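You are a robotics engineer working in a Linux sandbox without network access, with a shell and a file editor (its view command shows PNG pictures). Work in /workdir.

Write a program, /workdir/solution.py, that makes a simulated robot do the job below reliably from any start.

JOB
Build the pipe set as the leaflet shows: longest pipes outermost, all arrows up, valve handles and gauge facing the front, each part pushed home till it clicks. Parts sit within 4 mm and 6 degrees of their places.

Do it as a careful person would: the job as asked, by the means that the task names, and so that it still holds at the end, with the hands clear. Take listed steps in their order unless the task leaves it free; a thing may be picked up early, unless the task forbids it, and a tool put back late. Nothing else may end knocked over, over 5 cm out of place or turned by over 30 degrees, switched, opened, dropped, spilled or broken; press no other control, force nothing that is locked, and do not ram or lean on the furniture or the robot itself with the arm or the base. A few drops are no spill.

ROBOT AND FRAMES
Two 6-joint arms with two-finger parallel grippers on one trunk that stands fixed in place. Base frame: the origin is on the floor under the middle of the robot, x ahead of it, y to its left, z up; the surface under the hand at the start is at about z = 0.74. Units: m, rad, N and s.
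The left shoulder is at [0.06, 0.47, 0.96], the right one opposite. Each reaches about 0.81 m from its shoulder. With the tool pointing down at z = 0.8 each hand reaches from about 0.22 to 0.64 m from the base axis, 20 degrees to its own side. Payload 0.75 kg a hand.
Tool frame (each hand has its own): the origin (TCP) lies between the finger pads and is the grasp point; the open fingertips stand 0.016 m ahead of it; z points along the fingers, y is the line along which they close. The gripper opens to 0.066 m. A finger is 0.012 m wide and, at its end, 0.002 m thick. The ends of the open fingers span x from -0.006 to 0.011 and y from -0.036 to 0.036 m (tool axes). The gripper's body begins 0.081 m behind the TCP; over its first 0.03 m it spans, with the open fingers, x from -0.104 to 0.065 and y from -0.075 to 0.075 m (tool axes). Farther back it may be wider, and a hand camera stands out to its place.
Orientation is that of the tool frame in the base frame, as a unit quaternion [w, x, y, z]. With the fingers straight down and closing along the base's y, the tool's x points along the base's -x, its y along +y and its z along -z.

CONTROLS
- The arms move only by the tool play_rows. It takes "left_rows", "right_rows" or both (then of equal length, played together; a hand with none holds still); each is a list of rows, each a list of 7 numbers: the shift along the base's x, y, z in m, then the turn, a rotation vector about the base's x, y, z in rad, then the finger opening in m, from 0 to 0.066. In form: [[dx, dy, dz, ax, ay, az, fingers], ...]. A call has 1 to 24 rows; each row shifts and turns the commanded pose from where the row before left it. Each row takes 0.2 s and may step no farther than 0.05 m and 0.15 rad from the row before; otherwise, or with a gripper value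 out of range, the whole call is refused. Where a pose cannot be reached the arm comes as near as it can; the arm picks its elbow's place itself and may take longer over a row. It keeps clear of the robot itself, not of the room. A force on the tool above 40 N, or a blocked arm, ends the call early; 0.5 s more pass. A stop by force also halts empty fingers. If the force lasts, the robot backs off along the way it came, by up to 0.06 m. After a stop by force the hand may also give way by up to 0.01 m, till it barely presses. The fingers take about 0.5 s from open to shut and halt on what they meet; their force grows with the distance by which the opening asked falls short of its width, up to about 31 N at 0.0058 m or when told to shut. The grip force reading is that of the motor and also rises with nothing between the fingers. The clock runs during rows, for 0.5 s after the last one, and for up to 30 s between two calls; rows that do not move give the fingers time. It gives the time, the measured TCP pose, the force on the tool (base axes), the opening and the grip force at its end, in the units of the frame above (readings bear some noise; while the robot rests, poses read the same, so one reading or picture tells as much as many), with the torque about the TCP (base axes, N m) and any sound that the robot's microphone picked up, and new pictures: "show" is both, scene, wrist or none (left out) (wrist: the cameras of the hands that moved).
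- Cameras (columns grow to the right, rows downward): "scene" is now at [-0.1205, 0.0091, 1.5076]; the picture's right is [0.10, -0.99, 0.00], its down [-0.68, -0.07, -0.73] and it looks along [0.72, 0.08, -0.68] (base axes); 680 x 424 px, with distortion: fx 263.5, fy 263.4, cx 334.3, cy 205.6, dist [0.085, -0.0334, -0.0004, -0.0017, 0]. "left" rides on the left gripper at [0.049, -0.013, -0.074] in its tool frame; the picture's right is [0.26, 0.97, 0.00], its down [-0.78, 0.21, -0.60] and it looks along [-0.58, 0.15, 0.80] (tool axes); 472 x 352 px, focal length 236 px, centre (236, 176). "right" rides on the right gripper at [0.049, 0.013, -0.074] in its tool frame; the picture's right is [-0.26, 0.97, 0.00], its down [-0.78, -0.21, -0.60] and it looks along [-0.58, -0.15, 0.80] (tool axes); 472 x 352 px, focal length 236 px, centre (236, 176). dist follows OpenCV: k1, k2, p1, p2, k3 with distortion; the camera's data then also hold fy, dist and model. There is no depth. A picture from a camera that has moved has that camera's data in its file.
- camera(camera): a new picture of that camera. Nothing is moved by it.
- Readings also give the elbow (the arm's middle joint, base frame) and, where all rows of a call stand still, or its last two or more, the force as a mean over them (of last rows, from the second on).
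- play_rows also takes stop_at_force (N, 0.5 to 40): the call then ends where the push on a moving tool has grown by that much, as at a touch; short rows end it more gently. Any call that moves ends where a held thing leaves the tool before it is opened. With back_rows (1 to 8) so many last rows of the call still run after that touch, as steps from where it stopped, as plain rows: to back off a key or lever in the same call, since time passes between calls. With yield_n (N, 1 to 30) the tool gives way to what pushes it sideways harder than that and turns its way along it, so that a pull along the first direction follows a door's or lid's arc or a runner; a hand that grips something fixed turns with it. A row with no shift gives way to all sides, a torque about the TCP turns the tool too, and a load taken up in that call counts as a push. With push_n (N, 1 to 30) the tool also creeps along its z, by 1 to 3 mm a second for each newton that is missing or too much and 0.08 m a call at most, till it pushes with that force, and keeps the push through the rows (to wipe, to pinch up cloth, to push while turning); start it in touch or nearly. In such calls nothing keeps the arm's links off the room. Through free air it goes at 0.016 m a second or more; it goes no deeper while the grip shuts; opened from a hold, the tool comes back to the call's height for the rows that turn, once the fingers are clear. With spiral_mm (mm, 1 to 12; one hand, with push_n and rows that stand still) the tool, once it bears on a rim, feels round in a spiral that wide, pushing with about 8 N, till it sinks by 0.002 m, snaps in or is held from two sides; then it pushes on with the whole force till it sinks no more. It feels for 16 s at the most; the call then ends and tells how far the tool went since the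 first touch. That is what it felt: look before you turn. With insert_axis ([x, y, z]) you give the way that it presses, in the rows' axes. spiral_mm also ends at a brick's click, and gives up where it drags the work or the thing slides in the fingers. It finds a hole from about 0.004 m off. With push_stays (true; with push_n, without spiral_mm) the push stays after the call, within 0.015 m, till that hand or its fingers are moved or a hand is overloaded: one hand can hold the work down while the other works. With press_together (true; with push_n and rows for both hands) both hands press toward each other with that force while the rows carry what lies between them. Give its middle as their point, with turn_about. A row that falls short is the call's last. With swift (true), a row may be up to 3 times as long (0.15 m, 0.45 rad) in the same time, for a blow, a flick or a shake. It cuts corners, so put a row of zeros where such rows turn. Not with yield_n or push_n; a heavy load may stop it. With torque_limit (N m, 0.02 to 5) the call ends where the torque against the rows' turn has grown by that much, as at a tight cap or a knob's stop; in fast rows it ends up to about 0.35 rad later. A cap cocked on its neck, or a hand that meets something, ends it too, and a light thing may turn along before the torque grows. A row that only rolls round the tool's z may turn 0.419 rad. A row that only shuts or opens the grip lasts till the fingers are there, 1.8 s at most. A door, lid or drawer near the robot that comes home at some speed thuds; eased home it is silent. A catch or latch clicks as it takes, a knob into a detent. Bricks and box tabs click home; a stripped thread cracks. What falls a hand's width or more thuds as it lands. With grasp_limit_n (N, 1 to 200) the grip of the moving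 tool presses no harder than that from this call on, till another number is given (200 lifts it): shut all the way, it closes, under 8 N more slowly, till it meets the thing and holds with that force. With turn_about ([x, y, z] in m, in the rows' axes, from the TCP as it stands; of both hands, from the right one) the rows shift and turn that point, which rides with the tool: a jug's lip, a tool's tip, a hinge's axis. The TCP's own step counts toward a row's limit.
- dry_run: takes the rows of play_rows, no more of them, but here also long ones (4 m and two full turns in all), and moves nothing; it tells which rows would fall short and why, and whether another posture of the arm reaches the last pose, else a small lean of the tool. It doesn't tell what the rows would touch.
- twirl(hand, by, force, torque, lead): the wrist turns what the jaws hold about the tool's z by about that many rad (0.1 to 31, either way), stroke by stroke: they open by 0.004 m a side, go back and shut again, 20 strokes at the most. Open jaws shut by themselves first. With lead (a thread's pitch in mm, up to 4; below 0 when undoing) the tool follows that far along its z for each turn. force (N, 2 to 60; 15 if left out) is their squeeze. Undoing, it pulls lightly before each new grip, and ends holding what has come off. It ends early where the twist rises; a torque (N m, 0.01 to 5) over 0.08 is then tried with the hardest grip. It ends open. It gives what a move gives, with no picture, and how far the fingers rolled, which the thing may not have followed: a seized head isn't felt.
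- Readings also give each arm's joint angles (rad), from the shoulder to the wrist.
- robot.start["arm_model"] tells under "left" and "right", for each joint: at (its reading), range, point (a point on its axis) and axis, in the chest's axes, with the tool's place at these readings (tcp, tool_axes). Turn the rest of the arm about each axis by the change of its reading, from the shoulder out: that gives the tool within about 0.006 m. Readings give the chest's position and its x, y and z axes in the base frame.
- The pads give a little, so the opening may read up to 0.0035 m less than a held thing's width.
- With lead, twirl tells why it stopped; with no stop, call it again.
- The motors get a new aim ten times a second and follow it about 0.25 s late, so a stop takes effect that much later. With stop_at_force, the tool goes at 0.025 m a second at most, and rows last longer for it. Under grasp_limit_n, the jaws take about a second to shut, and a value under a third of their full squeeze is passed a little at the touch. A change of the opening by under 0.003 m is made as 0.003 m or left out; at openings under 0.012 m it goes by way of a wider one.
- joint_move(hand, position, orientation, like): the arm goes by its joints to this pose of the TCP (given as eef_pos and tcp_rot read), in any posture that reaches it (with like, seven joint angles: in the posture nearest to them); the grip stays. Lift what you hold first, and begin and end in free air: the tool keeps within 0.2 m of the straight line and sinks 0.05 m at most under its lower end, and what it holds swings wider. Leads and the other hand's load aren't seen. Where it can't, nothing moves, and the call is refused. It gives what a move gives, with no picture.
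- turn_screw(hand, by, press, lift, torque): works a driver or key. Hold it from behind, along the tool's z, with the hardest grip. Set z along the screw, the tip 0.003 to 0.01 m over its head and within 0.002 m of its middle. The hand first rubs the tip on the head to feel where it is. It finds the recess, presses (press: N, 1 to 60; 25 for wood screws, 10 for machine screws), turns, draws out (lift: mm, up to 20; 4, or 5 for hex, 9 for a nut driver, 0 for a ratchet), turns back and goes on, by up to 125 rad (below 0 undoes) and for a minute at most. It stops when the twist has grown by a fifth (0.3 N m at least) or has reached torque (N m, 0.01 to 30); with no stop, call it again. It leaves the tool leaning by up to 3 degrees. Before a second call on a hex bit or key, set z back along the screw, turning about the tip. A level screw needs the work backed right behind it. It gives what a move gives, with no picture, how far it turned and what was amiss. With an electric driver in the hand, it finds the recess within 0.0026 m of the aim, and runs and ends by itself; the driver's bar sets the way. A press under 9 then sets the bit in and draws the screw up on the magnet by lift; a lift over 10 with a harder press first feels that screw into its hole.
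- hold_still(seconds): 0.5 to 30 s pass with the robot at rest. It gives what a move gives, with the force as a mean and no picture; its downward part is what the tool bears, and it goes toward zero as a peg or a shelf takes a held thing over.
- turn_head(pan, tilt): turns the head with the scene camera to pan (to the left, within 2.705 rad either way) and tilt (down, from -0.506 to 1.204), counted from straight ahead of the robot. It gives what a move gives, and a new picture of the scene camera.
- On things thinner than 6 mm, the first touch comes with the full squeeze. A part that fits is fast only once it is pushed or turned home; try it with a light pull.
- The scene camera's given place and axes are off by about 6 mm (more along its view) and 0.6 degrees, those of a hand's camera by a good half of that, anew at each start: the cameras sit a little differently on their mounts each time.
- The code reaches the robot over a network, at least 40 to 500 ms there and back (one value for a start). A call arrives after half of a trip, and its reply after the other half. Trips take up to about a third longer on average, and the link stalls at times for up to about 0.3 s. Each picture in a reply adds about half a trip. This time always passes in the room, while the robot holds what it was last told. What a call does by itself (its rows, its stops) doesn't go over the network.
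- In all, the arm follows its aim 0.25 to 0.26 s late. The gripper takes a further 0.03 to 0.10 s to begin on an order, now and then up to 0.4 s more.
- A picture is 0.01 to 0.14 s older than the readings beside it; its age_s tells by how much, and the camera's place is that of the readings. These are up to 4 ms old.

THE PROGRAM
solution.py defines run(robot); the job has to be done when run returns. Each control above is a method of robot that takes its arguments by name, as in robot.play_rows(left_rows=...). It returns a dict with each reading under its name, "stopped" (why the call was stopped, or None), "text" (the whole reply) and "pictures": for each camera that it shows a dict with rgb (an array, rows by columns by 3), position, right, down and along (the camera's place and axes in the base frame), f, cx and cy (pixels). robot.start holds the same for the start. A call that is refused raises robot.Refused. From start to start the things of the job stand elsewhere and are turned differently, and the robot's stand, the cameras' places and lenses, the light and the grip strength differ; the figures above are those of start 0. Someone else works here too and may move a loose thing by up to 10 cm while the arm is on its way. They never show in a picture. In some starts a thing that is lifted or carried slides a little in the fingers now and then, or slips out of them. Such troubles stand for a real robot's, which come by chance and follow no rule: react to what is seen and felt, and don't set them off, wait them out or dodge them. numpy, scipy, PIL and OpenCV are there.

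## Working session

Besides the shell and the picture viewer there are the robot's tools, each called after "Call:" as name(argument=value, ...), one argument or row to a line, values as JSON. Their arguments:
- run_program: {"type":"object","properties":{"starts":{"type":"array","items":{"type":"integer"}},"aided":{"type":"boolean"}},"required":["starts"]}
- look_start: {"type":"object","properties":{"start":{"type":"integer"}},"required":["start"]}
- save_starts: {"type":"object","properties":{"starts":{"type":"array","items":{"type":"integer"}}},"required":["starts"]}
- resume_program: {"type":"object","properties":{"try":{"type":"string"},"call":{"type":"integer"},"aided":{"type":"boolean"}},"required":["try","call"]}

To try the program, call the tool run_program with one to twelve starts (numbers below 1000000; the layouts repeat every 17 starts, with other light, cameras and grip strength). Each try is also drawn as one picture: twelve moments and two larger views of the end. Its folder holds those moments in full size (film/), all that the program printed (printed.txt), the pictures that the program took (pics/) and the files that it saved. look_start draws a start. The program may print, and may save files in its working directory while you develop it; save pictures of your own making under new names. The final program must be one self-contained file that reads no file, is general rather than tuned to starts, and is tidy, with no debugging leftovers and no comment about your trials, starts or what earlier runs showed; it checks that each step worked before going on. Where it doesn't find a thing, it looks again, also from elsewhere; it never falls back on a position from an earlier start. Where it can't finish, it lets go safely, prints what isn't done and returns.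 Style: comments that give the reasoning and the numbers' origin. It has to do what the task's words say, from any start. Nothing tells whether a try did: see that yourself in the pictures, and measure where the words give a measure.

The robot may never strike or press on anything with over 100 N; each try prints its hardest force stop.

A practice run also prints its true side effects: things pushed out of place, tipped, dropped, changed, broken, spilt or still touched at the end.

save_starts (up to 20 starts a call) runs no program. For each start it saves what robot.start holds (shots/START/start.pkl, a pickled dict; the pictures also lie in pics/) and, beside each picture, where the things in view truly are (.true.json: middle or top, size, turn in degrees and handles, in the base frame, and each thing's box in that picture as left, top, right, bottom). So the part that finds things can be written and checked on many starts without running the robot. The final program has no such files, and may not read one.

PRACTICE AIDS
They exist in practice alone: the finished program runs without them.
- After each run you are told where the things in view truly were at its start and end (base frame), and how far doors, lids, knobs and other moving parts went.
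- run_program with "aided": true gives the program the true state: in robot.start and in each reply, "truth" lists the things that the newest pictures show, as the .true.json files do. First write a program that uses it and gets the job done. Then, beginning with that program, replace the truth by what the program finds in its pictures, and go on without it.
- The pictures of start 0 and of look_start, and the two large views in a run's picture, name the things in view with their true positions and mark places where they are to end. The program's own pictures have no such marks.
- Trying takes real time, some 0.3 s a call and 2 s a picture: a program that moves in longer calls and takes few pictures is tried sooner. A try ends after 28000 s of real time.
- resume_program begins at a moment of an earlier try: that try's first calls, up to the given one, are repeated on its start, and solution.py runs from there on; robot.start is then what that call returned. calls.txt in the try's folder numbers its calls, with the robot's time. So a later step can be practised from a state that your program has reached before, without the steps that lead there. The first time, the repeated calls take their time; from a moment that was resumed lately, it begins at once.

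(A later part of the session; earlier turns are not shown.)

View /workdir/v/l0.png

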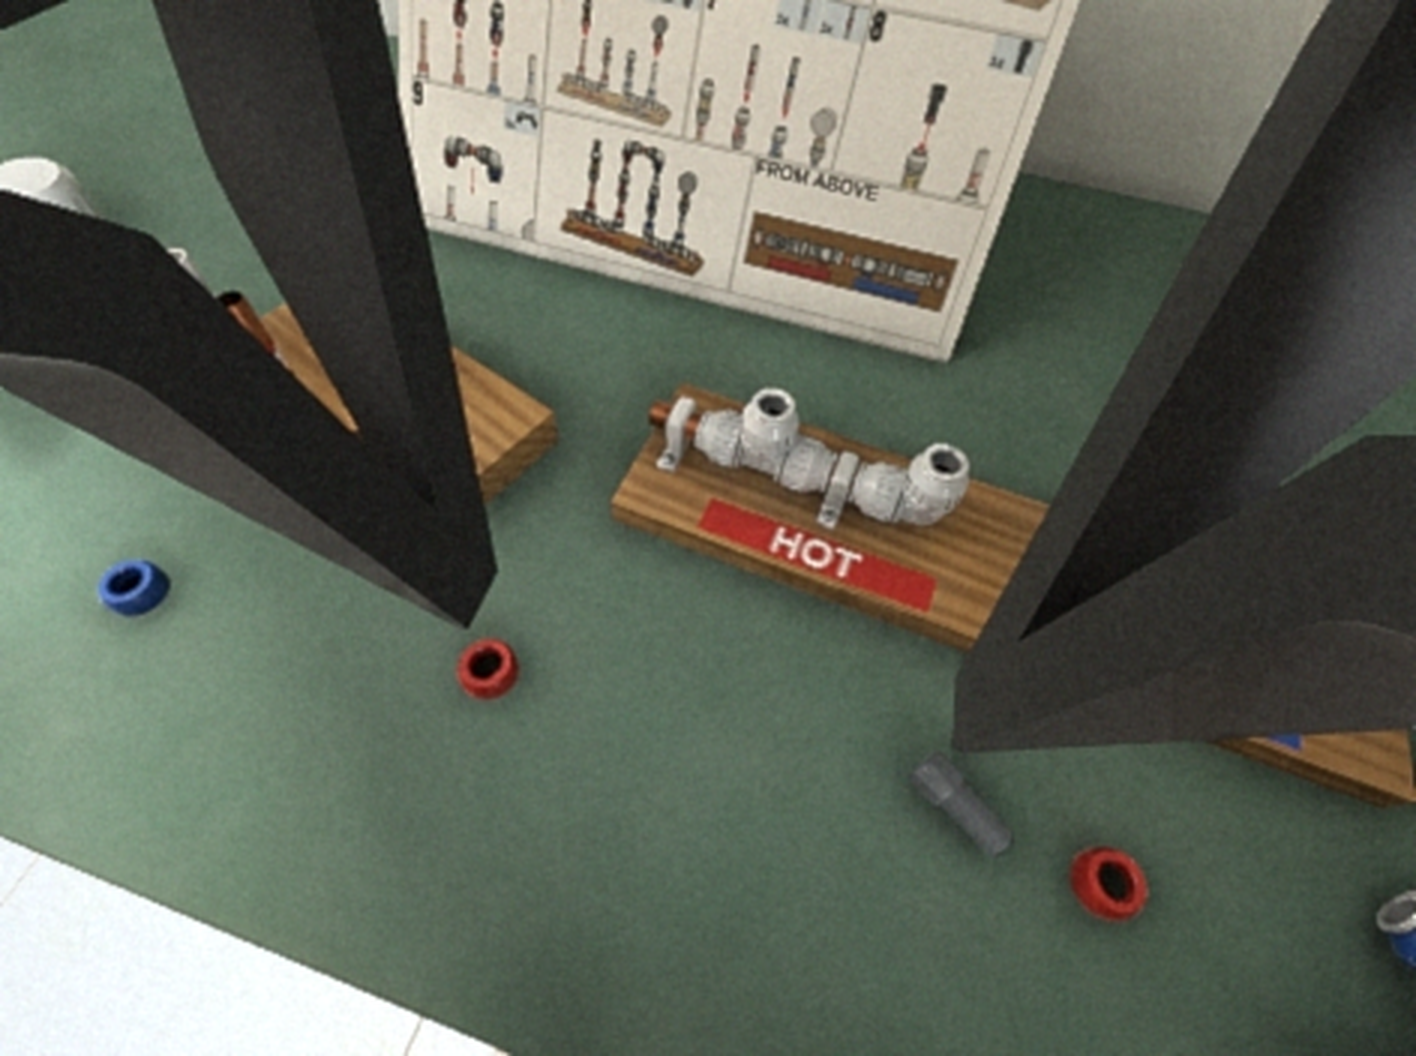

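View /workdir/v/sc0.png

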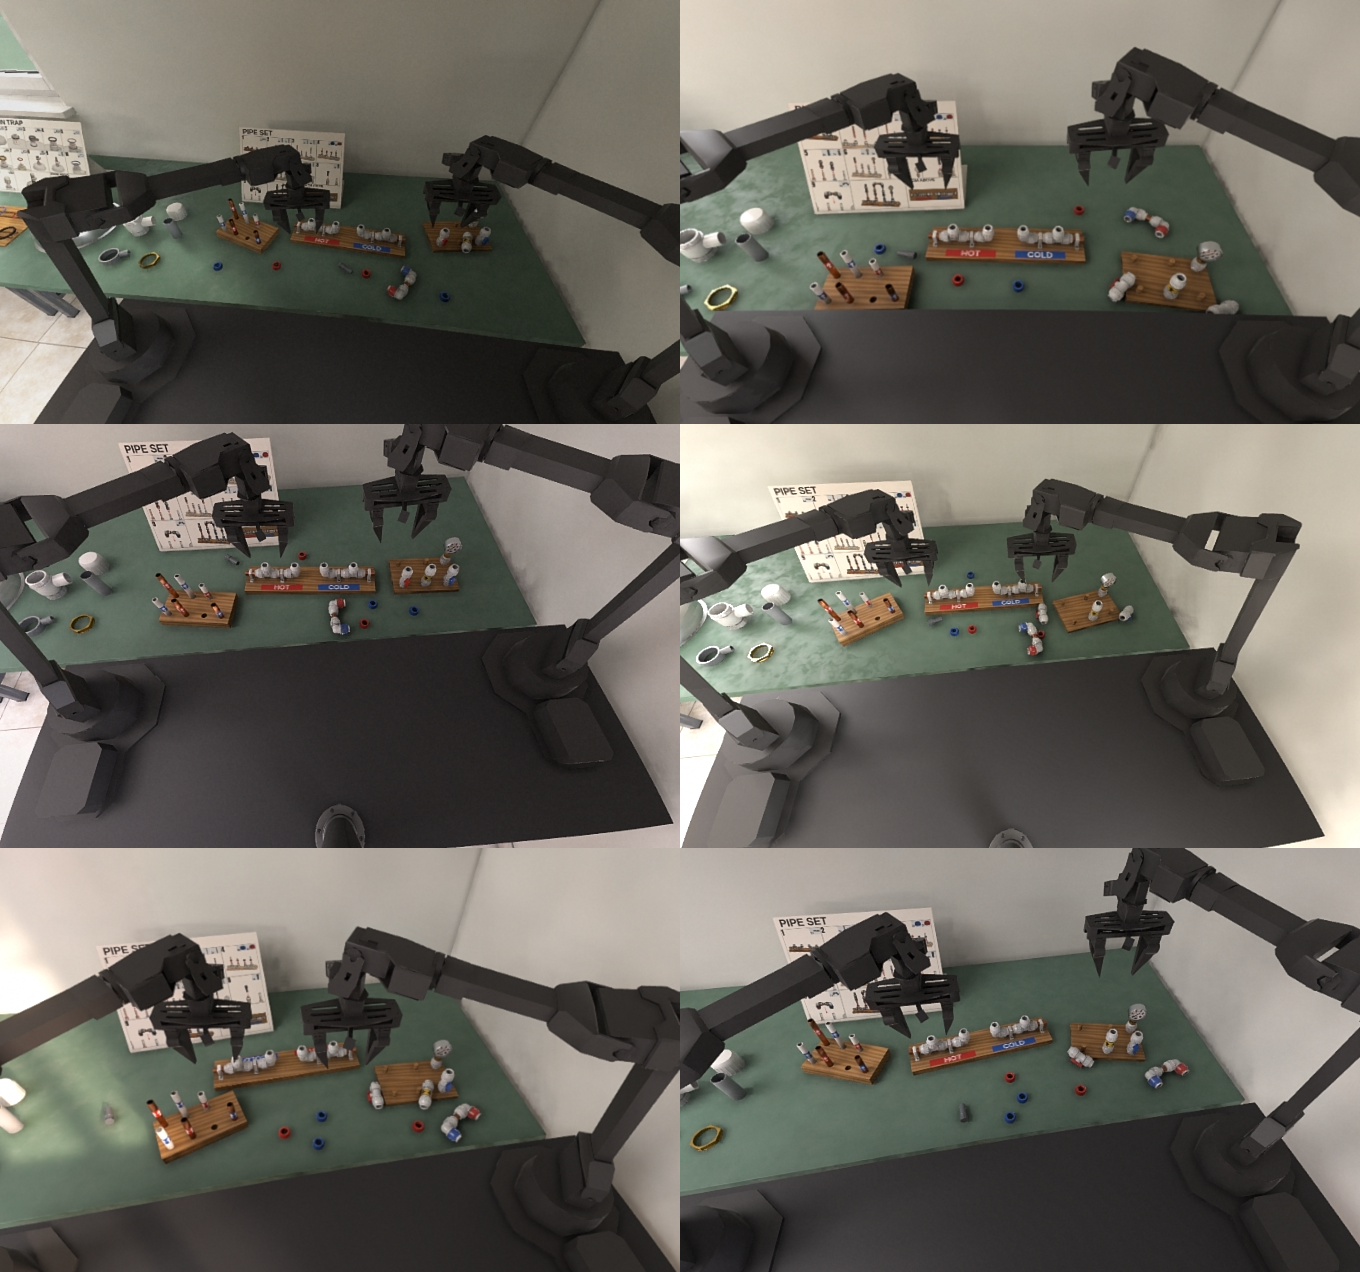

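View /workdir/v/sc1.png

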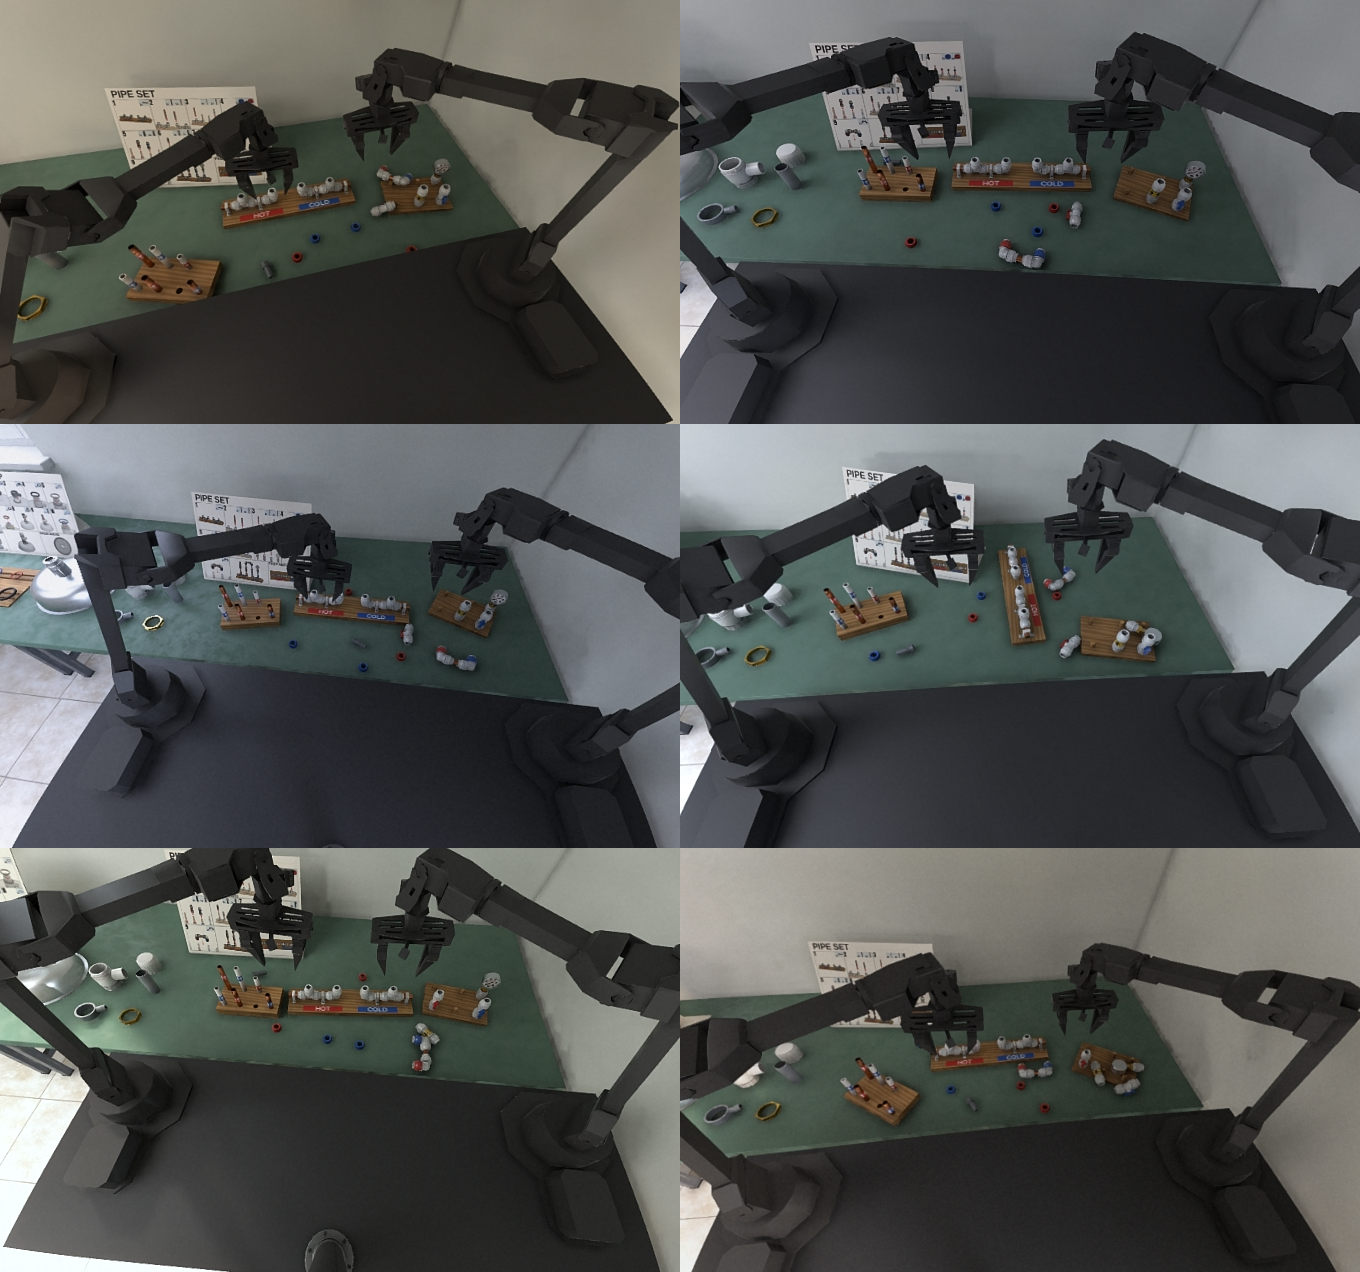

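View /workdir/v/sc2.png

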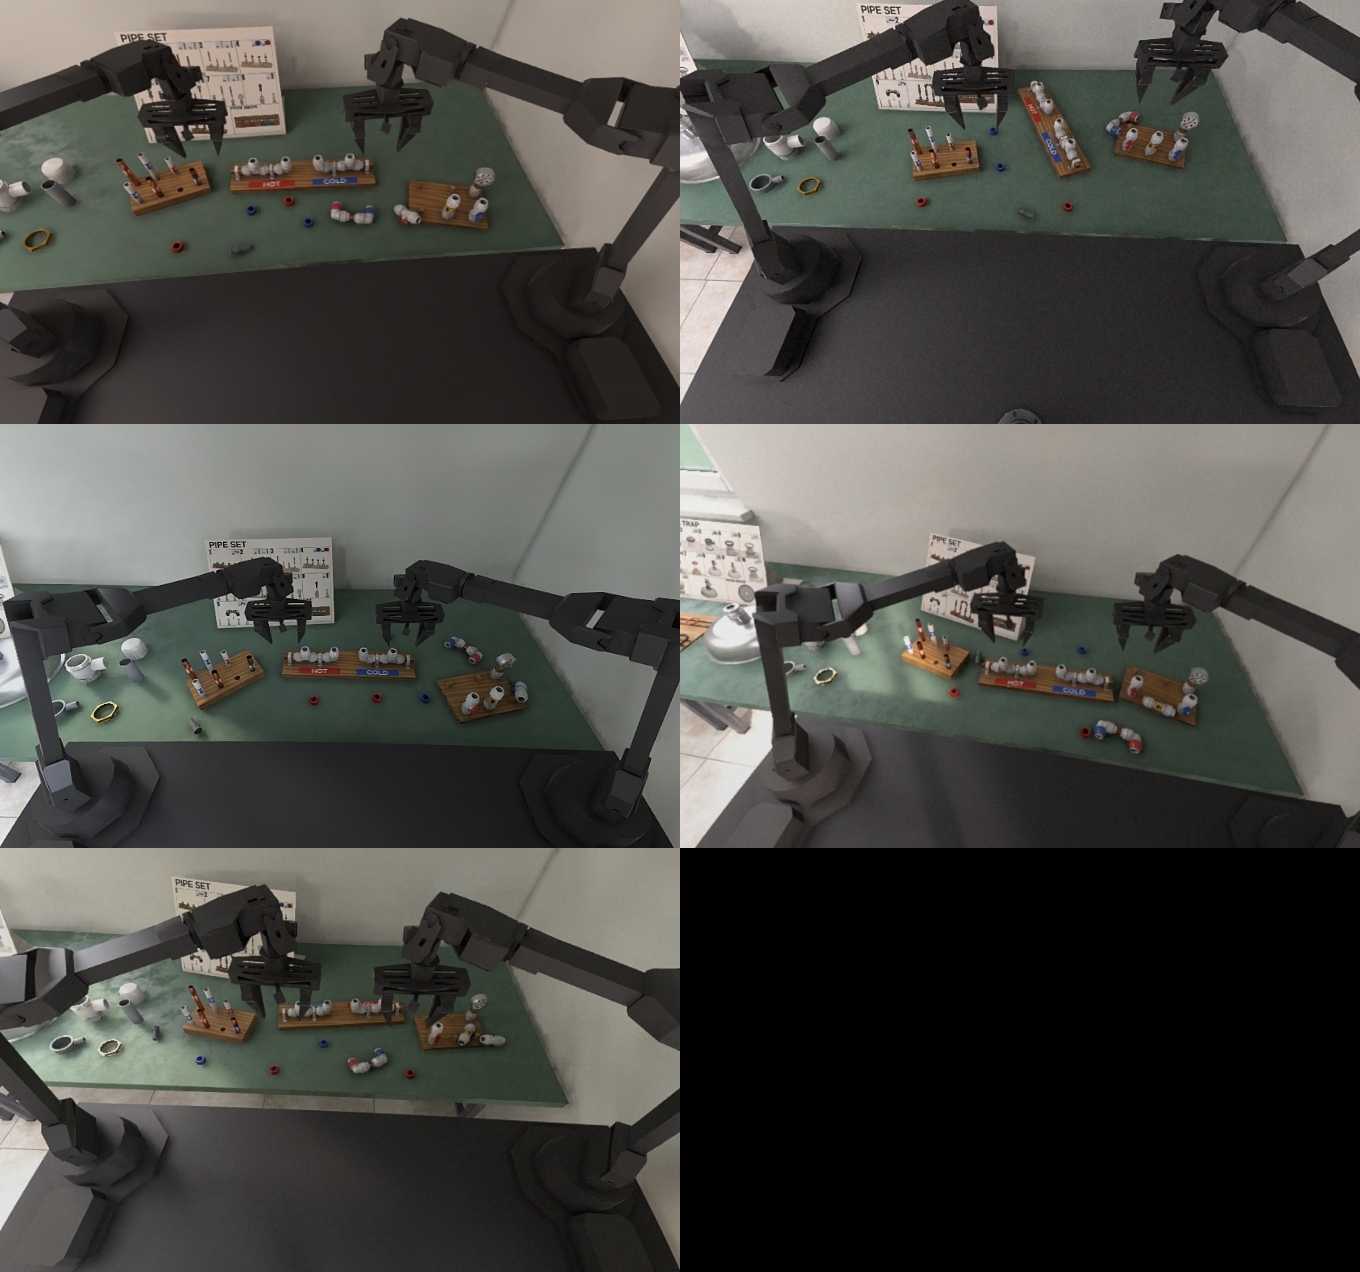

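```bash
cd /workdir; python3 - <<'E'
import json, numpy as np, cv2
c=json.load(open('shots/0/pics/000_scene.json'))
def ray(c,u,v):
    K=np.array([[c['f'],0,c['cx']],[0,c.get('fy',c['f']),c['cy']],[0,0,1]])
    p=cv2.undistortPoints(np.array([[[u,v]]],float),K,np.array(c.get('dist',[0]*5),float))[0,0]
    return np.array(c['right'])*p[0]+np.array(c['down'])*p[1]+np.array(c['along'])
def hit(c,u,v,z):
    d=ray(c,u,v);o=np.array(c['position']);return o+d*(z-o[2])/d[2]
print(hit(c,342,208,.74),hit(c,243,203,.74), ray(c,347,133),ray(c,239,127))
c=json.load(open('shots/0/pics/000_left.json'))
print(hit(c,472-948/3,352-358/3,.74),hit(c,472-430/3,352-230/3,.74))
for i in range(17):
    d=json.load(open(f'/workdir/shots/{i}/pics/000_scene.true.json'))
    n={t['name']:t for t in d['things']}
    s=f"{i:2d} "
    for k in ['riser board','red service valve','blue service valve','check valve','push-on gauge','grey blanking plug','long copper pipe']:
        t=n.get(k)
        s+=f"| {k[:5]} "+(f"{t['centre'][0]:.2f},{t['centre'][1]:.2f},{t['centre'][2]:.3f} y{t['yaw']:.0f} t{t['tilt']}" if t else '-').ljust(28)
    print(s, len(d['things']))
names=set()
import glob
for f in glob.glob('shots/*/pics/*.true.json'):
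    for t in json.load(open(f))['things']: names.add((t['name'],tuple(t['size'])))
print(names)
E
```

```text
[0.68106156 0.06005523 0.74      ] [0.66814368 0.48161946 0.74      ] [ 0.9164345   0.04728149 -0.48497369] [ 0.88773753  0.44942891 -0.47095917]
[0.70082418 0.07072482 0.74      ] [0.76678896 0.51684912 0.74      ]
 0 | riser 0.51,0.03,0.777 y-94 t0     | red s 0.51,-0.30,0.790 y-82 t0    | blue  0.53,-0.43,0.790 y-82 t0    | check 0.52,-0.39,0.767 y76 t90    | push- 0.62,-0.43,0.803 y-82 t0    | grey  0.38,0.03,0.749 y173 t85    | long  0.55,0.47,0.804 y-109 t0     16
 1 | riser 0.40,0.04,0.777 y-91 t0     | red s 0.27,-0.24,0.759 y66 t73    | blue  0.22,-0.46,0.759 y-145 t79  | check 0.26,-0.35,0.793 y-96 t0    | push- 0.33,-0.44,0.803 y-96 t0    | grey  0.37,0.29,0.749 y76 t85     | long  0.29,0.44,0.804 y-88 t0      16
 2 | riser 0.45,0.03,0.777 y-95 t0     | red s 0.40,-0.26,0.790 y-93 t0    | blue  0.39,-0.40,0.790 y-93 t0    | check 0.40,-0.33,0.793 y-93 t0    | push- 0.48,-0.41,0.803 y-93 t0    | grey  0.56,0.29,0.749 y-60 t85    | long  0.41,0.43,0.804 y-98 t0      16
 3 | riser 0.49,0.02,0.777 y-90 t0     | red s 0.40,-0.17,0.754 y86 t90    | blue  0.36,-0.46,0.759 y-113 t73  | check 0.36,-0.34,0.793 y-79 t0    | push- 0.46,-0.40,0.803 y-79 t0    | grey  0.41,0.19,0.749 y-68 t85    | long  0.43,0.49,0.804 y-61 t0      16
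 4 | riser 0.56,0.00,0.777 y93 t0      | red s 0.40,-0.22,0.754 y84 t90    | blue  0.39,-0.41,0.790 y-91 t0    | check 0.38,-0.36,0.765 y83 t95    | push- 0.48,-0.42,0.803 y-91 t0    | grey  0.46,0.45,0.749 y19 t85     | long  0.39,0.31,0.804 y-70 t0      16
 5 | riser 0.53,-0.02,0.777 y-83 t0    | red s 0.42,-0.29,0.759 y163 t73   | blue  0.42,-0.44,0.790 y-102 t0   | check 0.44,-0.37,0.793 y-102 t0   | push- 0.50,-0.47,0.803 y-102 t0   | grey  0.31,0.05,0.749 y3 t85      | long  0.58,0.41,0.804 y-112 t0     16
 6 | riser 0.47,-0.01,0.777 y-90 t0    | red s 0.37,-0.29,0.759 y23 t73    | blue  0.35,-0.47,0.790 y-98 t0    | check 0.37,-0.41,0.793 y-98 t0    | push- 0.44,-0.50,0.803 y-98 t0    | grey  0.26,0.08,0.749 y129 t85    | long  0.34,0.37,0.804 y-108 t0     16
 7 | riser 0.53,0.01,0.777 y-88 t0     | red s 0.40,-0.14,0.754 y79 t90    | blue  0.43,-0.42,0.790 y-110 t0   | check 0.46,-0.36,0.793 y-110 t0   | push- 0.51,-0.46,0.803 y-110 t0   | grey  0.57,0.41,0.749 y-84 t85    | long  0.51,0.44,0.804 y-88 t0      16
 8 | riser 0.49,0.02,0.777 y-90 t0     | red s 0.40,-0.18,0.754 y84 t90    | blue  0.46,-0.41,0.790 y-115 t0   | check 0.49,-0.35,0.793 y-115 t0   | push- 0.53,-0.46,0.803 y-115 t0   | grey  0.35,-0.02,0.749 y-114 t85  | long  0.44,0.45,0.804 y-78 t0      16
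 9 | riser 0.55,-0.05,0.777 y4 t0      | red s 0.32,-0.18,0.754 y46 t90    | blue  0.29,-0.38,0.790 y-100 t0   | check 0.31,-0.31,0.793 y-100 t0   | push- 0.35,-0.40,0.767 y-40 t90   | grey  0.34,0.29,0.749 y106 t85    | long  0.48,0.49,0.804 y-71 t0      16
10 | riser 0.48,0.00,0.777 y-86 t0     | red s 0.47,-0.27,0.790 y-99 t0    | blue  0.45,-0.41,0.790 y-99 t0    | check 0.37,-0.25,0.755 y133 t90   | push- 0.54,-0.43,0.803 y-99 t0    | grey  0.58,0.33,0.749 y-129 t85   | long  0.48,0.41,0.804 y-89 t0      16
11 | riser 0.50,0.03,0.777 y-88 t0     | red s 0.41,-0.29,0.790 y-120 t0   | blue  0.31,-0.40,0.760 y166 t108  | check 0.37,-0.33,0.765 y-114 t95  | push- 0.38,-0.43,0.767 y170 t90   | grey  0.30,0.09,0.749 y-150 t85   | long  0.43,0.41,0.804 y-123 t0     16
12 | riser 0.51,0.03,0.777 y-91 t0     | red s 0.34,-0.24,0.759 y102 t108  | blue  0.32,-0.41,0.790 y-102 t0   | check 0.33,-0.35,0.793 y-102 t0   | push- 0.40,-0.44,0.803 y-102 t0   | grey  0.28,0.20,0.749 y-144 t85   | long  0.49,0.48,0.804 y-70 t0      16
13 | riser 0.62,-0.07,0.777 y-159 t0   | red s 0.52,-0.30,0.790 y-105 t0   | blue  0.48,-0.43,0.790 y-105 t0   | check 0.51,-0.37,0.793 y-105 t0   | push- 0.57,-0.47,0.803 y-105 t0   | grey  0.28,0.00,0.749 y-178 t85   | long  0.47,0.34,0.804 y-77 t0      16
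14 | riser 0.47,-0.03,0.777 y-91 t0    | red s 0.31,-0.35,0.790 y-75 t0    | blue  0.37,-0.52,0.762 y-35 t108  | check 0.33,-0.42,0.793 y-75 t0    | push- 0.43,-0.47,0.803 y-75 t0    | grey  0.26,0.39,0.749 y47 t85     | long  0.39,0.42,0.804 y-52 t0      16
15 | riser 0.45,0.01,0.777 y-89 t0     | red s 0.43,-0.25,0.790 y-106 t0   | blue  0.39,-0.39,0.790 y-106 t0   | check 0.40,-0.32,0.767 y-62 t90   | push- 0.47,-0.42,0.803 y-106 t0   | grey  0.50,0.24,0.749 y-108 t85   | long  0.53,0.44,0.804 y-106 t0     16
16 | riser 0.57,0.01,0.777 y97 t0      | red s 0.46,-0.28,0.790 y-83 t0    | blue  0.48,-0.46,0.761 y-55 t108  | check 0.49,-0.39,0.767 y58 t90    | push- 0.57,-0.42,0.803 y-83 t0    | grey  0.46,0.58,0.749 y-163 t85   | long  0.55,0.46,0.804 y-100 t0     16
{('blue collet cover', (0.029, 0.029, 0.013)), ('red service valve', (0.03, 0.039, 0.076)), ('blue service valve', (0.03, 0.039, 0.076)), ('red collet cover', (0.029, 0.029, 0.013)), ('check valve', (0.03, 0.03, 0.082)), ('red taped copper pipe', (0.015, 0.015, 0.094)), ('blue taped copper pipe', (0.015, 0.015, 0.082)), ('riser board', (0.41, 0.1, 0.075)), ('push-on gauge', (0.049, 0.03, 0.102)), ('red taped plastic pipe', (0.015, 0.015, 0.082)), ('blue taped plastic pipe', (0.015, 0.015, 0.094)), ('grey blanking plug', (0.02, 0.02, 0.048)), ('long plastic pipe', (0.015, 0.015, 0.118)), ('long copper pipe', (0.015, 0.015, 0.118))}
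```

```bash
cd /workdir; mkdir -p dev; cat > solution.py <<'E'
import numpy as np, os, sys
from scipy.spatial.transform import Rotation as Rot
def q2R(q): return Rot.from_quat([q[1],q[2],q[3],q[0]]).as_matrix()
DOWN=np.array([[-1,0,0],[0,1,0],[0,0,-1.]])
def run(robot):
    print(os.getcwd(), os.listdir('.'), os.path.exists('/workdir/dev'), sys.version)
    print([a for a in dir(robot) if not a.startswith('_')])
    st={'r':robot.start}
    cmd={h:[np.array(robot.start[h+'_eef_pos']),q2R(robot.start[h+'_tcp_rot'])] for h in('left','right')}
    def go(h,p,R,w=0.066,show='wrist'):
        p0,R0=cmd[h]
        d=np.array(p)-p0; a=Rot.from_matrix(R@R0.T).as_rotvec()
        n=int(max(np.linalg.norm(d)/0.03,np.linalg.norm(a)/0.1))+1
        rows=[list(d/n)+list(a/n)+[w]]*n+[[0]*6+[w]]*2
        r=robot.play_rows(**{h+'_rows':rows},show=show)
        cmd[h]=[np.array(p),R]
        print(np.round(p,4),r[h+'_eef_pos'],np.round(np.degrees(Rot.from_matrix(q2R(r[h+'_tcp_rot'])@R.T).as_rotvec()),2),r[h+'_ft_force'],r['stopped'],r['time_s'])
        return r
    R=Rot.from_euler('z',-12,degrees=True).as_matrix()@Rot.from_euler('y',-40,degrees=True).as_matrix()@DOWN
    cam=np.array([0.049,-0.013,-0.074])
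    r=go('left',np.array([0.45,0.27,1.05])-R@cam,R)
    print(r['text']); print(r.keys())
    for y,z in [(0.41,1.06),(0.31,1.06),(0.21,1.06),(0.12,1.06),(0.12,0.98),(0.21,0.98),(0.31,0.98),(0.41,0.98),(0.41,0.93),(0.31,0.92),(0.21,0.90),(0.12,0.9)]:
        go('left',np.array([0.56+(z-0.9)*0.25,y,z])-R@cam,R)
E
```

```text
(no output)
```

Call:
run_program(
  starts=[0],
  aided=true,
)

```text
start 0: the program ran to its end; ended at 32 s after 13 calls; force stops 0; side effects: none; picture: runs/003_start0/film.png
truly, at the start (base frame, m): riser board middle [0.509, 0.032, 0.777], turned -94.0 degrees; red taped copper pipe middle [0.473, 0.438, 0.792], turned -109.0 degrees; blue taped copper pipe middle [0.441, 0.343, 0.786], turned -109.0 degrees; long copper pipe middle [0.55, 0.465, 0.804], turned -109.0 degrees; long plastic pipe middle [0.534, 0.417, 0.804], turned -109.0 degrees; red collet cover middle [0.368, 0.263, 0.747], turned 143.0 degrees; red collet cover middle [0.368, -0.039, 0.747], turned -54.0 degrees; blue collet cover middle [0.348, 0.456, 0.747], turned 124.0 degrees; blue collet cover middle [0.316, -0.276, 0.747], turned 38.0 degrees; red service valve middle [0.51, -0.298, 0.79], turned -82.0 degrees; blue service valve middle [0.53, -0.432, 0.79], turned -82.0 degrees; check valve middle [0.523, -0.385, 0.767], turned 76.0 degrees; push-on gauge middle [0.619, -0.429, 0.803], turned -82.0 degrees; red taped plastic pipe middle [0.518, 0.37, 0.786], turned -109.0 degrees; blue taped plastic pipe middle [0.489, 0.485, 0.792], turned -109.0 degrees; grey blanking plug middle [0.379, 0.029, 0.749], turned 173.0 degrees
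truly, at the end (base frame, m): riser board middle [0.509, 0.032, 0.777], turned -94.0 degrees; red taped copper pipe middle [0.473, 0.438, 0.792], turned -109.0 degrees; blue taped copper pipe middle [0.441, 0.343, 0.786], turned -109.0 degrees; long copper pipe middle [0.55, 0.465, 0.804], turned -109.0 degrees; long plastic pipe middle [0.534, 0.417, 0.804], turned -109.0 degrees; red collet cover middle [0.368, 0.263, 0.747], turned 143.0 degrees; red collet cover middle [0.368, -0.039, 0.747], turned -54.0 degrees; blue collet cover middle [0.348, 0.456, 0.747], turned 124.0 degrees; blue collet cover middle [0.316, -0.276, 0.747], turned 38.0 degrees; red service valve middle [0.51, -0.298, 0.79], turned -82.0 degrees; blue service valve middle [0.53, -0.432, 0.79], turned -82.0 degrees; check valve middle [0.523, -0.385, 0.767], turned 76.0 degrees; push-on gauge middle [0.619, -0.429, 0.803], turned -82.0 degrees; red taped plastic pipe middle [0.518, 0.37, 0.786], turned -109.0 degrees; blue taped plastic pipe middle [0.489, 0.485, 0.792], turned -109.0 degrees; grey blanking plug middle [0.379, 0.029, 0.749], turned 173.0 degrees
 0.2642, 1.0273]
left_tcp_rot: [0.338, 0.098, 0.935, -0.043]
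left_ft_force: [0.6, -0.6, 3.5]
left_mean force: [0.45, -1.18, 3.01]
left_torque: [0.07, 0.16, 0.07]
left_gripper_width: 0.066
left_gripper_force: 0.0
left_joint angles: [0.466, 0.14, 0.0, 1.662, -0.239, 0.675, 0.391]
left_elbow: [0.15, 0.4251, 1.2489]
right_eef_pos: [0.3563, -0.2186, 1.0365]
right_tcp_rot: [-0.008, -0.004, 1.0, -0.007]
right_ft_force: [-1.1, 0.0, -0.4]
right_mean force: [-0.94, -1.54, 0.02]
right_torque: [0.08, -0.01, 0.03]
right_gripper_width: 0.066
right_gripper_force: 0.1
right_joint angles: [0.703, 0.113, 0.0, 1.508, 0.0, 1.541, 0.696]
right_elbow: [0.131, -0.4101, 1.2509]
left joints allow a turn about the tool's z of: [3.316, -2.618]
chest position: [-0.0001, 0.0002, 0.9601]
chest axes: [[1.0, 0.0, 0.0], [0.0, 1.0, 0.0], [0.0, 0.0, 1.0]]
head pan, tilt: [0.105, 0.754]
dict_keys(['stopped', 'text', 'time_s', 'left_eef_pos', 'left_tcp_rot', 'left_ft_force', 'left_mean force', 'left_torque', 'left_gripper_width', 'left_gripper_force', 'left_joint angles', 'left_elbow', 'right_eef_pos', 'right_tcp_rot', 'right_ft_force', 'right_mean force', 'right_torque', 'right_gripper_width', 'right_gripper_force', 'right_joint angles', 'right_elbow', "left joints allow a turn about the tool's z of", 'chest position', 'chest axes', 'head pan, tilt', 'truth', 'pictures'])
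[0.6859 0.405  1.0348] [0.6839, 0.4034, 1.0278] [-0.85  1.18 -0.45] [-14.4, 0.6, -3.7] None 6.0
[0.6859 0.305  1.0348] [0.6853, 0.3043, 1.0274] [-0.37  1.13 -0.76] [-15.3, 3.5, -4.5] None 8.4
[0.6859 0.205  1.0348] [0.687, 0.2038, 1.0339] [-0.46  0.3  -0.76] [1.6, 0.4, 2.8] None 10.8
[0.6859 0.115  1.0348] [0.6875, 0.1892, 1.0361] [-0.8  -0.18 -0.63] [-0.5, 0.1, 2.5] None 12.4
[0.6659 0.115  0.9548] [0.6613, 0.1934, 0.9291] [ 0.78  2.83 -0.42] [-0.6, 1.2, -3.2] None 14.9
[0.6659 0.205  0.9548] [0.6634, 0.2786, 0.9363] [-0.29  1.99 -0.4 ] [15.4, -5.7, -2.0] None 17.3
[0.6659 0.305  0.9548] [0.6641, 0.3778, 0.9376] [-0.65  2.03 -0.41] [13.7, -2.6, -1.2] None 19.7
[0.6659 0.405  0.9548] [0.663, 0.4776, 0.938] [-1.12  2.08 -0.46] [4.1, -1.1, -2.4] None 22.1
[0.6534 0.405  0.9048] [0.652, 0.476, 0.9047] [-1.05  0.58 -0.75] [1.4, -0.1, 4.3] None 24.1
[0.6509 0.305  0.8948] [0.6469, 0.3792, 0.8933] [-0.77  0.8  -0.77] [-3.6, 1.5, 3.3] None 26.5
[0.6459 0.205  0.8748] [0.6406, 0.2805, 0.869] [-0.31  1.01 -0.61] [-7.6, 4.4, 2.7] None 29.1
[0.6459 0.115  0.8748] [0.6412, 0.1913, 0.8677] [-0.17  1.   -0.68] [-8.2, 6.0, 2.1] None 31.5
```

```bash
cd /workdir; ls runs/003_start0 runs/003_start0/pics; head -c 1200 runs/003_start0/printed.txt; cat runs/003_start0/calls.txt | head -5; python3 -c "
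from PIL import Image
import glob
fs=sorted(glob.glob('runs/003_start0/pics/*left.png'))
print(fs)
W=Image.new('RGB',(472*4,352*3))
for j,f in enumerate(fs[-12:]):
    W.paste(Image.open(f).rotate(180),((j%4)*472,(j//4)*352))
W.save('v/a.png')
"
```

```text
runs/003_start0:
calls.txt
film
film.png
pics
printed.txt
solution.py

runs/003_start0/pics:
000_left.json
000_left.png
000_right.json
000_right.png
000_scene.json
000_scene.png
001_left.json
001_left.png
002_left.json
002_left.png
004_left.json
004_left.png
005_left.json
005_left.png
006_left.json
006_left.png
008_left.json
008_left.png
009_left.json
009_left.png
010_left.json
010_left.png
012_left.json
012_left.png
013_left.json
013_left.png
014_left.json
014_left.png
016_left.json
016_left.png
017_left.json
017_left.png
/workdir/runs/003_start0 ['.link', 'solution.py', 'printed.txt', 'pics'] True 3.13.15 (main, Aug  5 2026, 12:25:43) [GCC 15.3.0]
['Refused', 'start']
[0.5359 0.265  1.0248] [0.5352, 0.2642, 1.0273] [-0.76  0.33 -0.26] [0.6, -0.6, 3.5] None 3.0
time_s: 3.0
left_eef_pos: [0.5352, 0.2642, 1.0273]
left_tcp_rot: [0.338, 0.098, 0.935, -0.043]
left_ft_force: [0.6, -0.6, 3.5]
left_mean force: [0.45, -1.18, 3.01]
left_torque: [0.07, 0.16, 0.07]
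left_gripper_width: 0.066
left_gripper_force: 0.0
left_joint angles: [0.466, 0.14, 0.0, 1.662, -0.239, 0.675, 0.391]
left_elbow: [0.15, 0.4251, 1.2489]
right_eef_pos: [0.3563, -0.2186, 1.0365]
right_tcp_rot: [-0.008, -0.004, 1.0, -0.007]
right_ft_force: [-1.1, 0.0, -0.4]
right_mean force: [-0.94, -1.54, 0.02]
right_torque: [0.08, -0.01, 0.03]
right_gripper_width: 0.066
right_gripper_force: 0.1
right_joint angles: [0.703, 0.113, 0.0, 1.508, 0.0, 1.541, 0.696]
right_elbow: [0.131, -0.4101, 1.2509]
left joints allow a turn about the tool's z of: [3.316, -2.618]
chest position: [-0.0001, 0.0002, 0.9601]
chest axes: [[1.0, 0.0, 0.0], [0.0, 1.0, 0.0], [0.0, 0.0, 1.0]]
head pan, tilt: [0.105, 0.754]
dict_keys(['stopped', 'text', 'time_s', 'left_eef_pos', 'l1 3.0 s play_rows
2 6.0 s play_rows
3 8.4 s play_rows
4 10.8 s play_rows
5 12.4 s play_rows
['runs/003_start0/pics/000_left.png', 'runs/003_start0/pics/001_left.png', 'runs/003_start0/pics/002_left.png', 'runs/003_start0/pics/004_left.png', 'runs/003_start0/pics/005_left.png', 'runs/003_start0/pics/006_left.png', 'runs/003_start0/pics/008_left.png', 'runs/003_start0/pics/009_left.png', 'runs/003_start0/pics/010_left.png', 'runs/003_start0/pics/012_left.png', 'runs/003_start0/pics/013_left.png', 'runs/003_start0/pics/014_left.png', 'runs/003_start0/pics/016_left.png', 'runs/003_start0/pics/017_left.png']
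```

View /workdir/v/a.png

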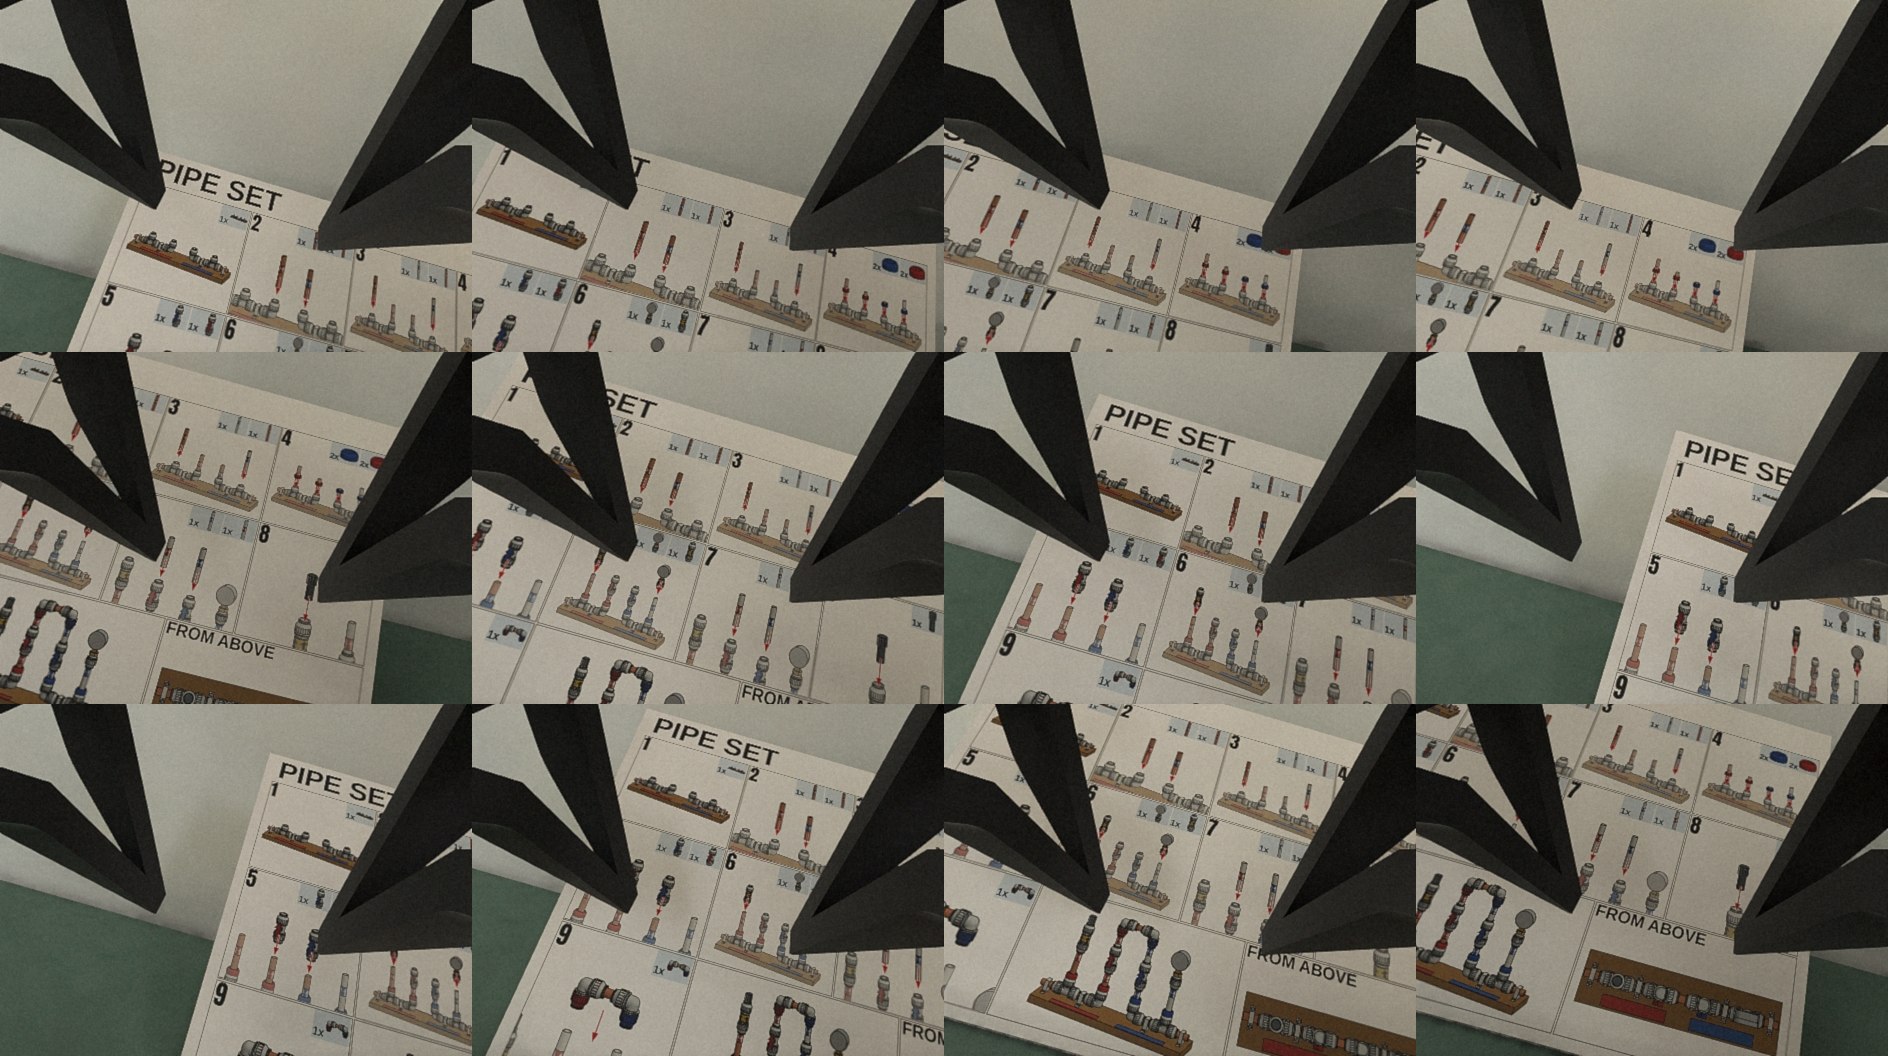

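View /workdir/runs/003_start0/film.png

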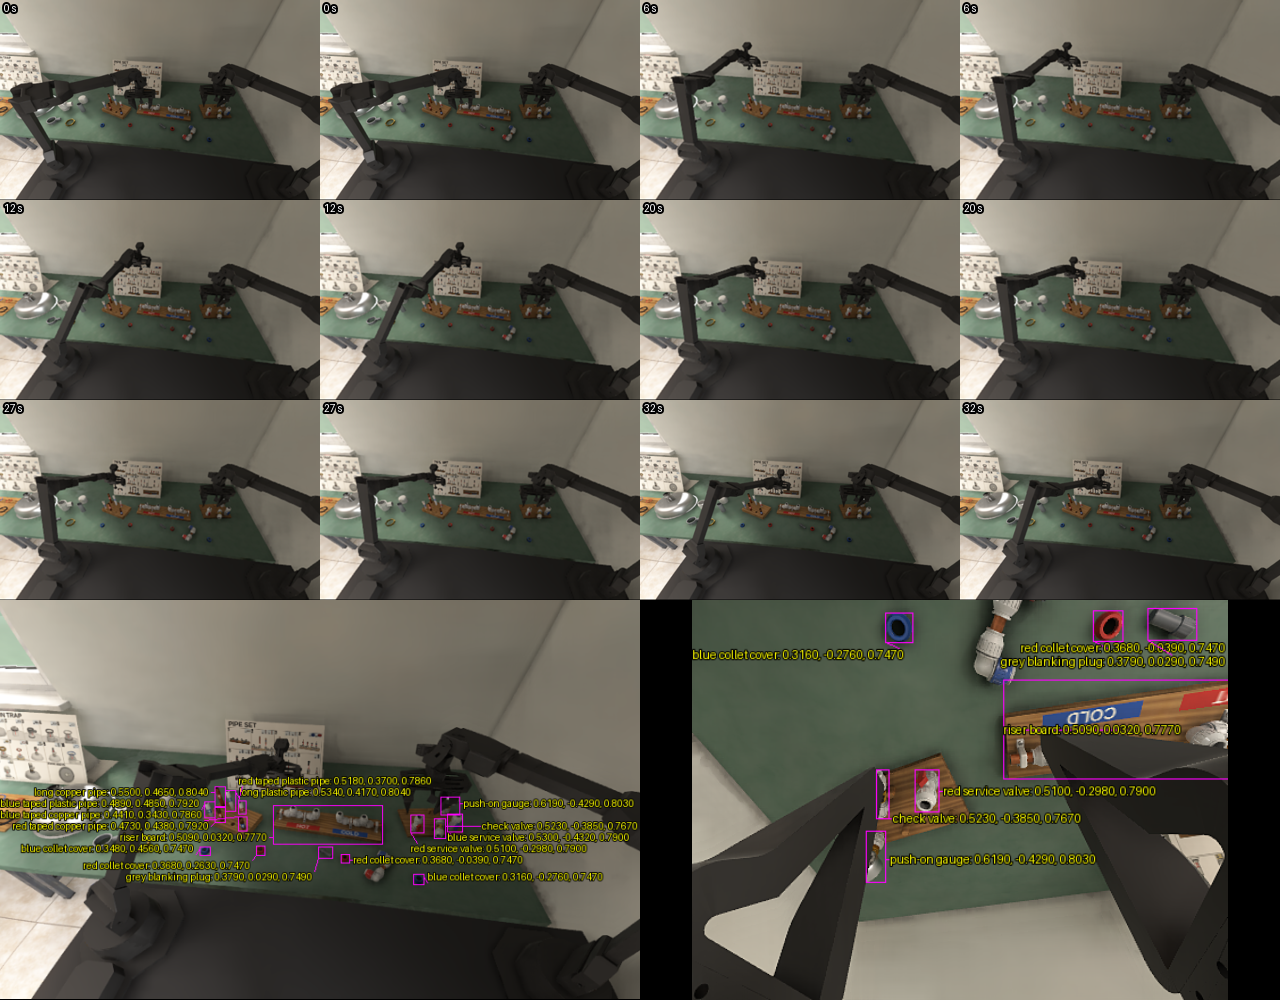

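```bash
cd /workdir; python3 - <<'E'
import cv2, numpy as np, glob
fs=sorted(glob.glob('runs/003_start0/pics/*left.png'))[1:]
ims=[cv2.rotate(cv2.imread(f),cv2.ROTATE_180) for f in fs]
ims=[cv2.resize(i,None,fx=2,fy=2,interpolation=cv2.INTER_CUBIC) for i in ims]
mn=np.max([cv2.GaussianBlur(i,(0,0),2).max(2) for i in ims],0)
mask=cv2.erode((mn>85).astype(np.uint8),np.ones((15,15)))
sift=cv2.SIFT_create(contrastThreshold=0.02)
F=[sift.detectAndCompute(cv2.cvtColor(i,cv2.COLOR_BGR2GRAY),mask) for i in ims]
def H(a,b):
    m=cv2.BFMatcher().knnMatch(F[a][1],F[b][1],k=2)
    g=[x for x,y in m if x.distance<0.75*y.distance]
    if len(g)<10: return None,0
    h,inl=cv2.findHomography(np.float32([F[a][0][x.queryIdx].pt for x in g]),np.float32([F[b][0][x.trainIdx].pt for x in g]),cv2.RANSAC,2)
    return h,(0 if h is None else inl.sum())
Hs={0:np.eye(3)}
P={(a,b):H(a,b) for a in range(len(ims)) for b in range(len(ims)) if a!=b}
Hs={6:np.eye(3)}
while len(Hs)<len(ims):
    n,a,b=max((P[a,b][1],a,b) for a in range(len(ims)) if a not in Hs for b in Hs)
    if n<10: break
    Hs[a]=Hs[b]@P[a,b][0]
# corners from view 10 (top-left), 12 (top right, bottom right), 11
def T(k,p): q=Hs[k]@np.array([p[0]*2,p[1]*2,1.]); return q[:2]/q[2]
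src=np.float32([T(9,(269,49)),T(12,(414,32)),T(12,(380,378)),T(10,(15,340))])
G=cv2.getPerspectiveTransform(src,np.float32([[40,40],[1840,40],[1840,1340],[40,1340]]))
acc=np.zeros((1400,1900,3));w=np.zeros((1400,1900))
for k,h in Hs.items():
    im=ims[k].astype(float); im/= np.percentile(im[mask>0],90,axis=0)
    M=G@h
    ww=cv2.warpPerspective(cv2.distanceTransform(np.pad(mask,1),cv2.DIST_L2,3)[1:-1,1:-1].clip(0,30)/30,M,(1900,1400))
    yy,xx=np.mgrid[:1400,:1900]; Mi=np.linalg.inv(M); den=Mi[2,0]*xx+Mi[2,1]*yy+Mi[2,2]
    sc=np.abs(np.linalg.det(Mi)/den**3)
    ww=ww*sc**4
    acc+=cv2.warpPerspective(im,M,(1900,1400),flags=cv2.INTER_CUBIC)*ww[...,None]; w+=ww
out=(acc/(w[...,None]+1e-12)*235).clip(0,255).astype(np.uint8)
cv2.imwrite('v/leaflet.png',out)
E
```

```text
(no output)
```

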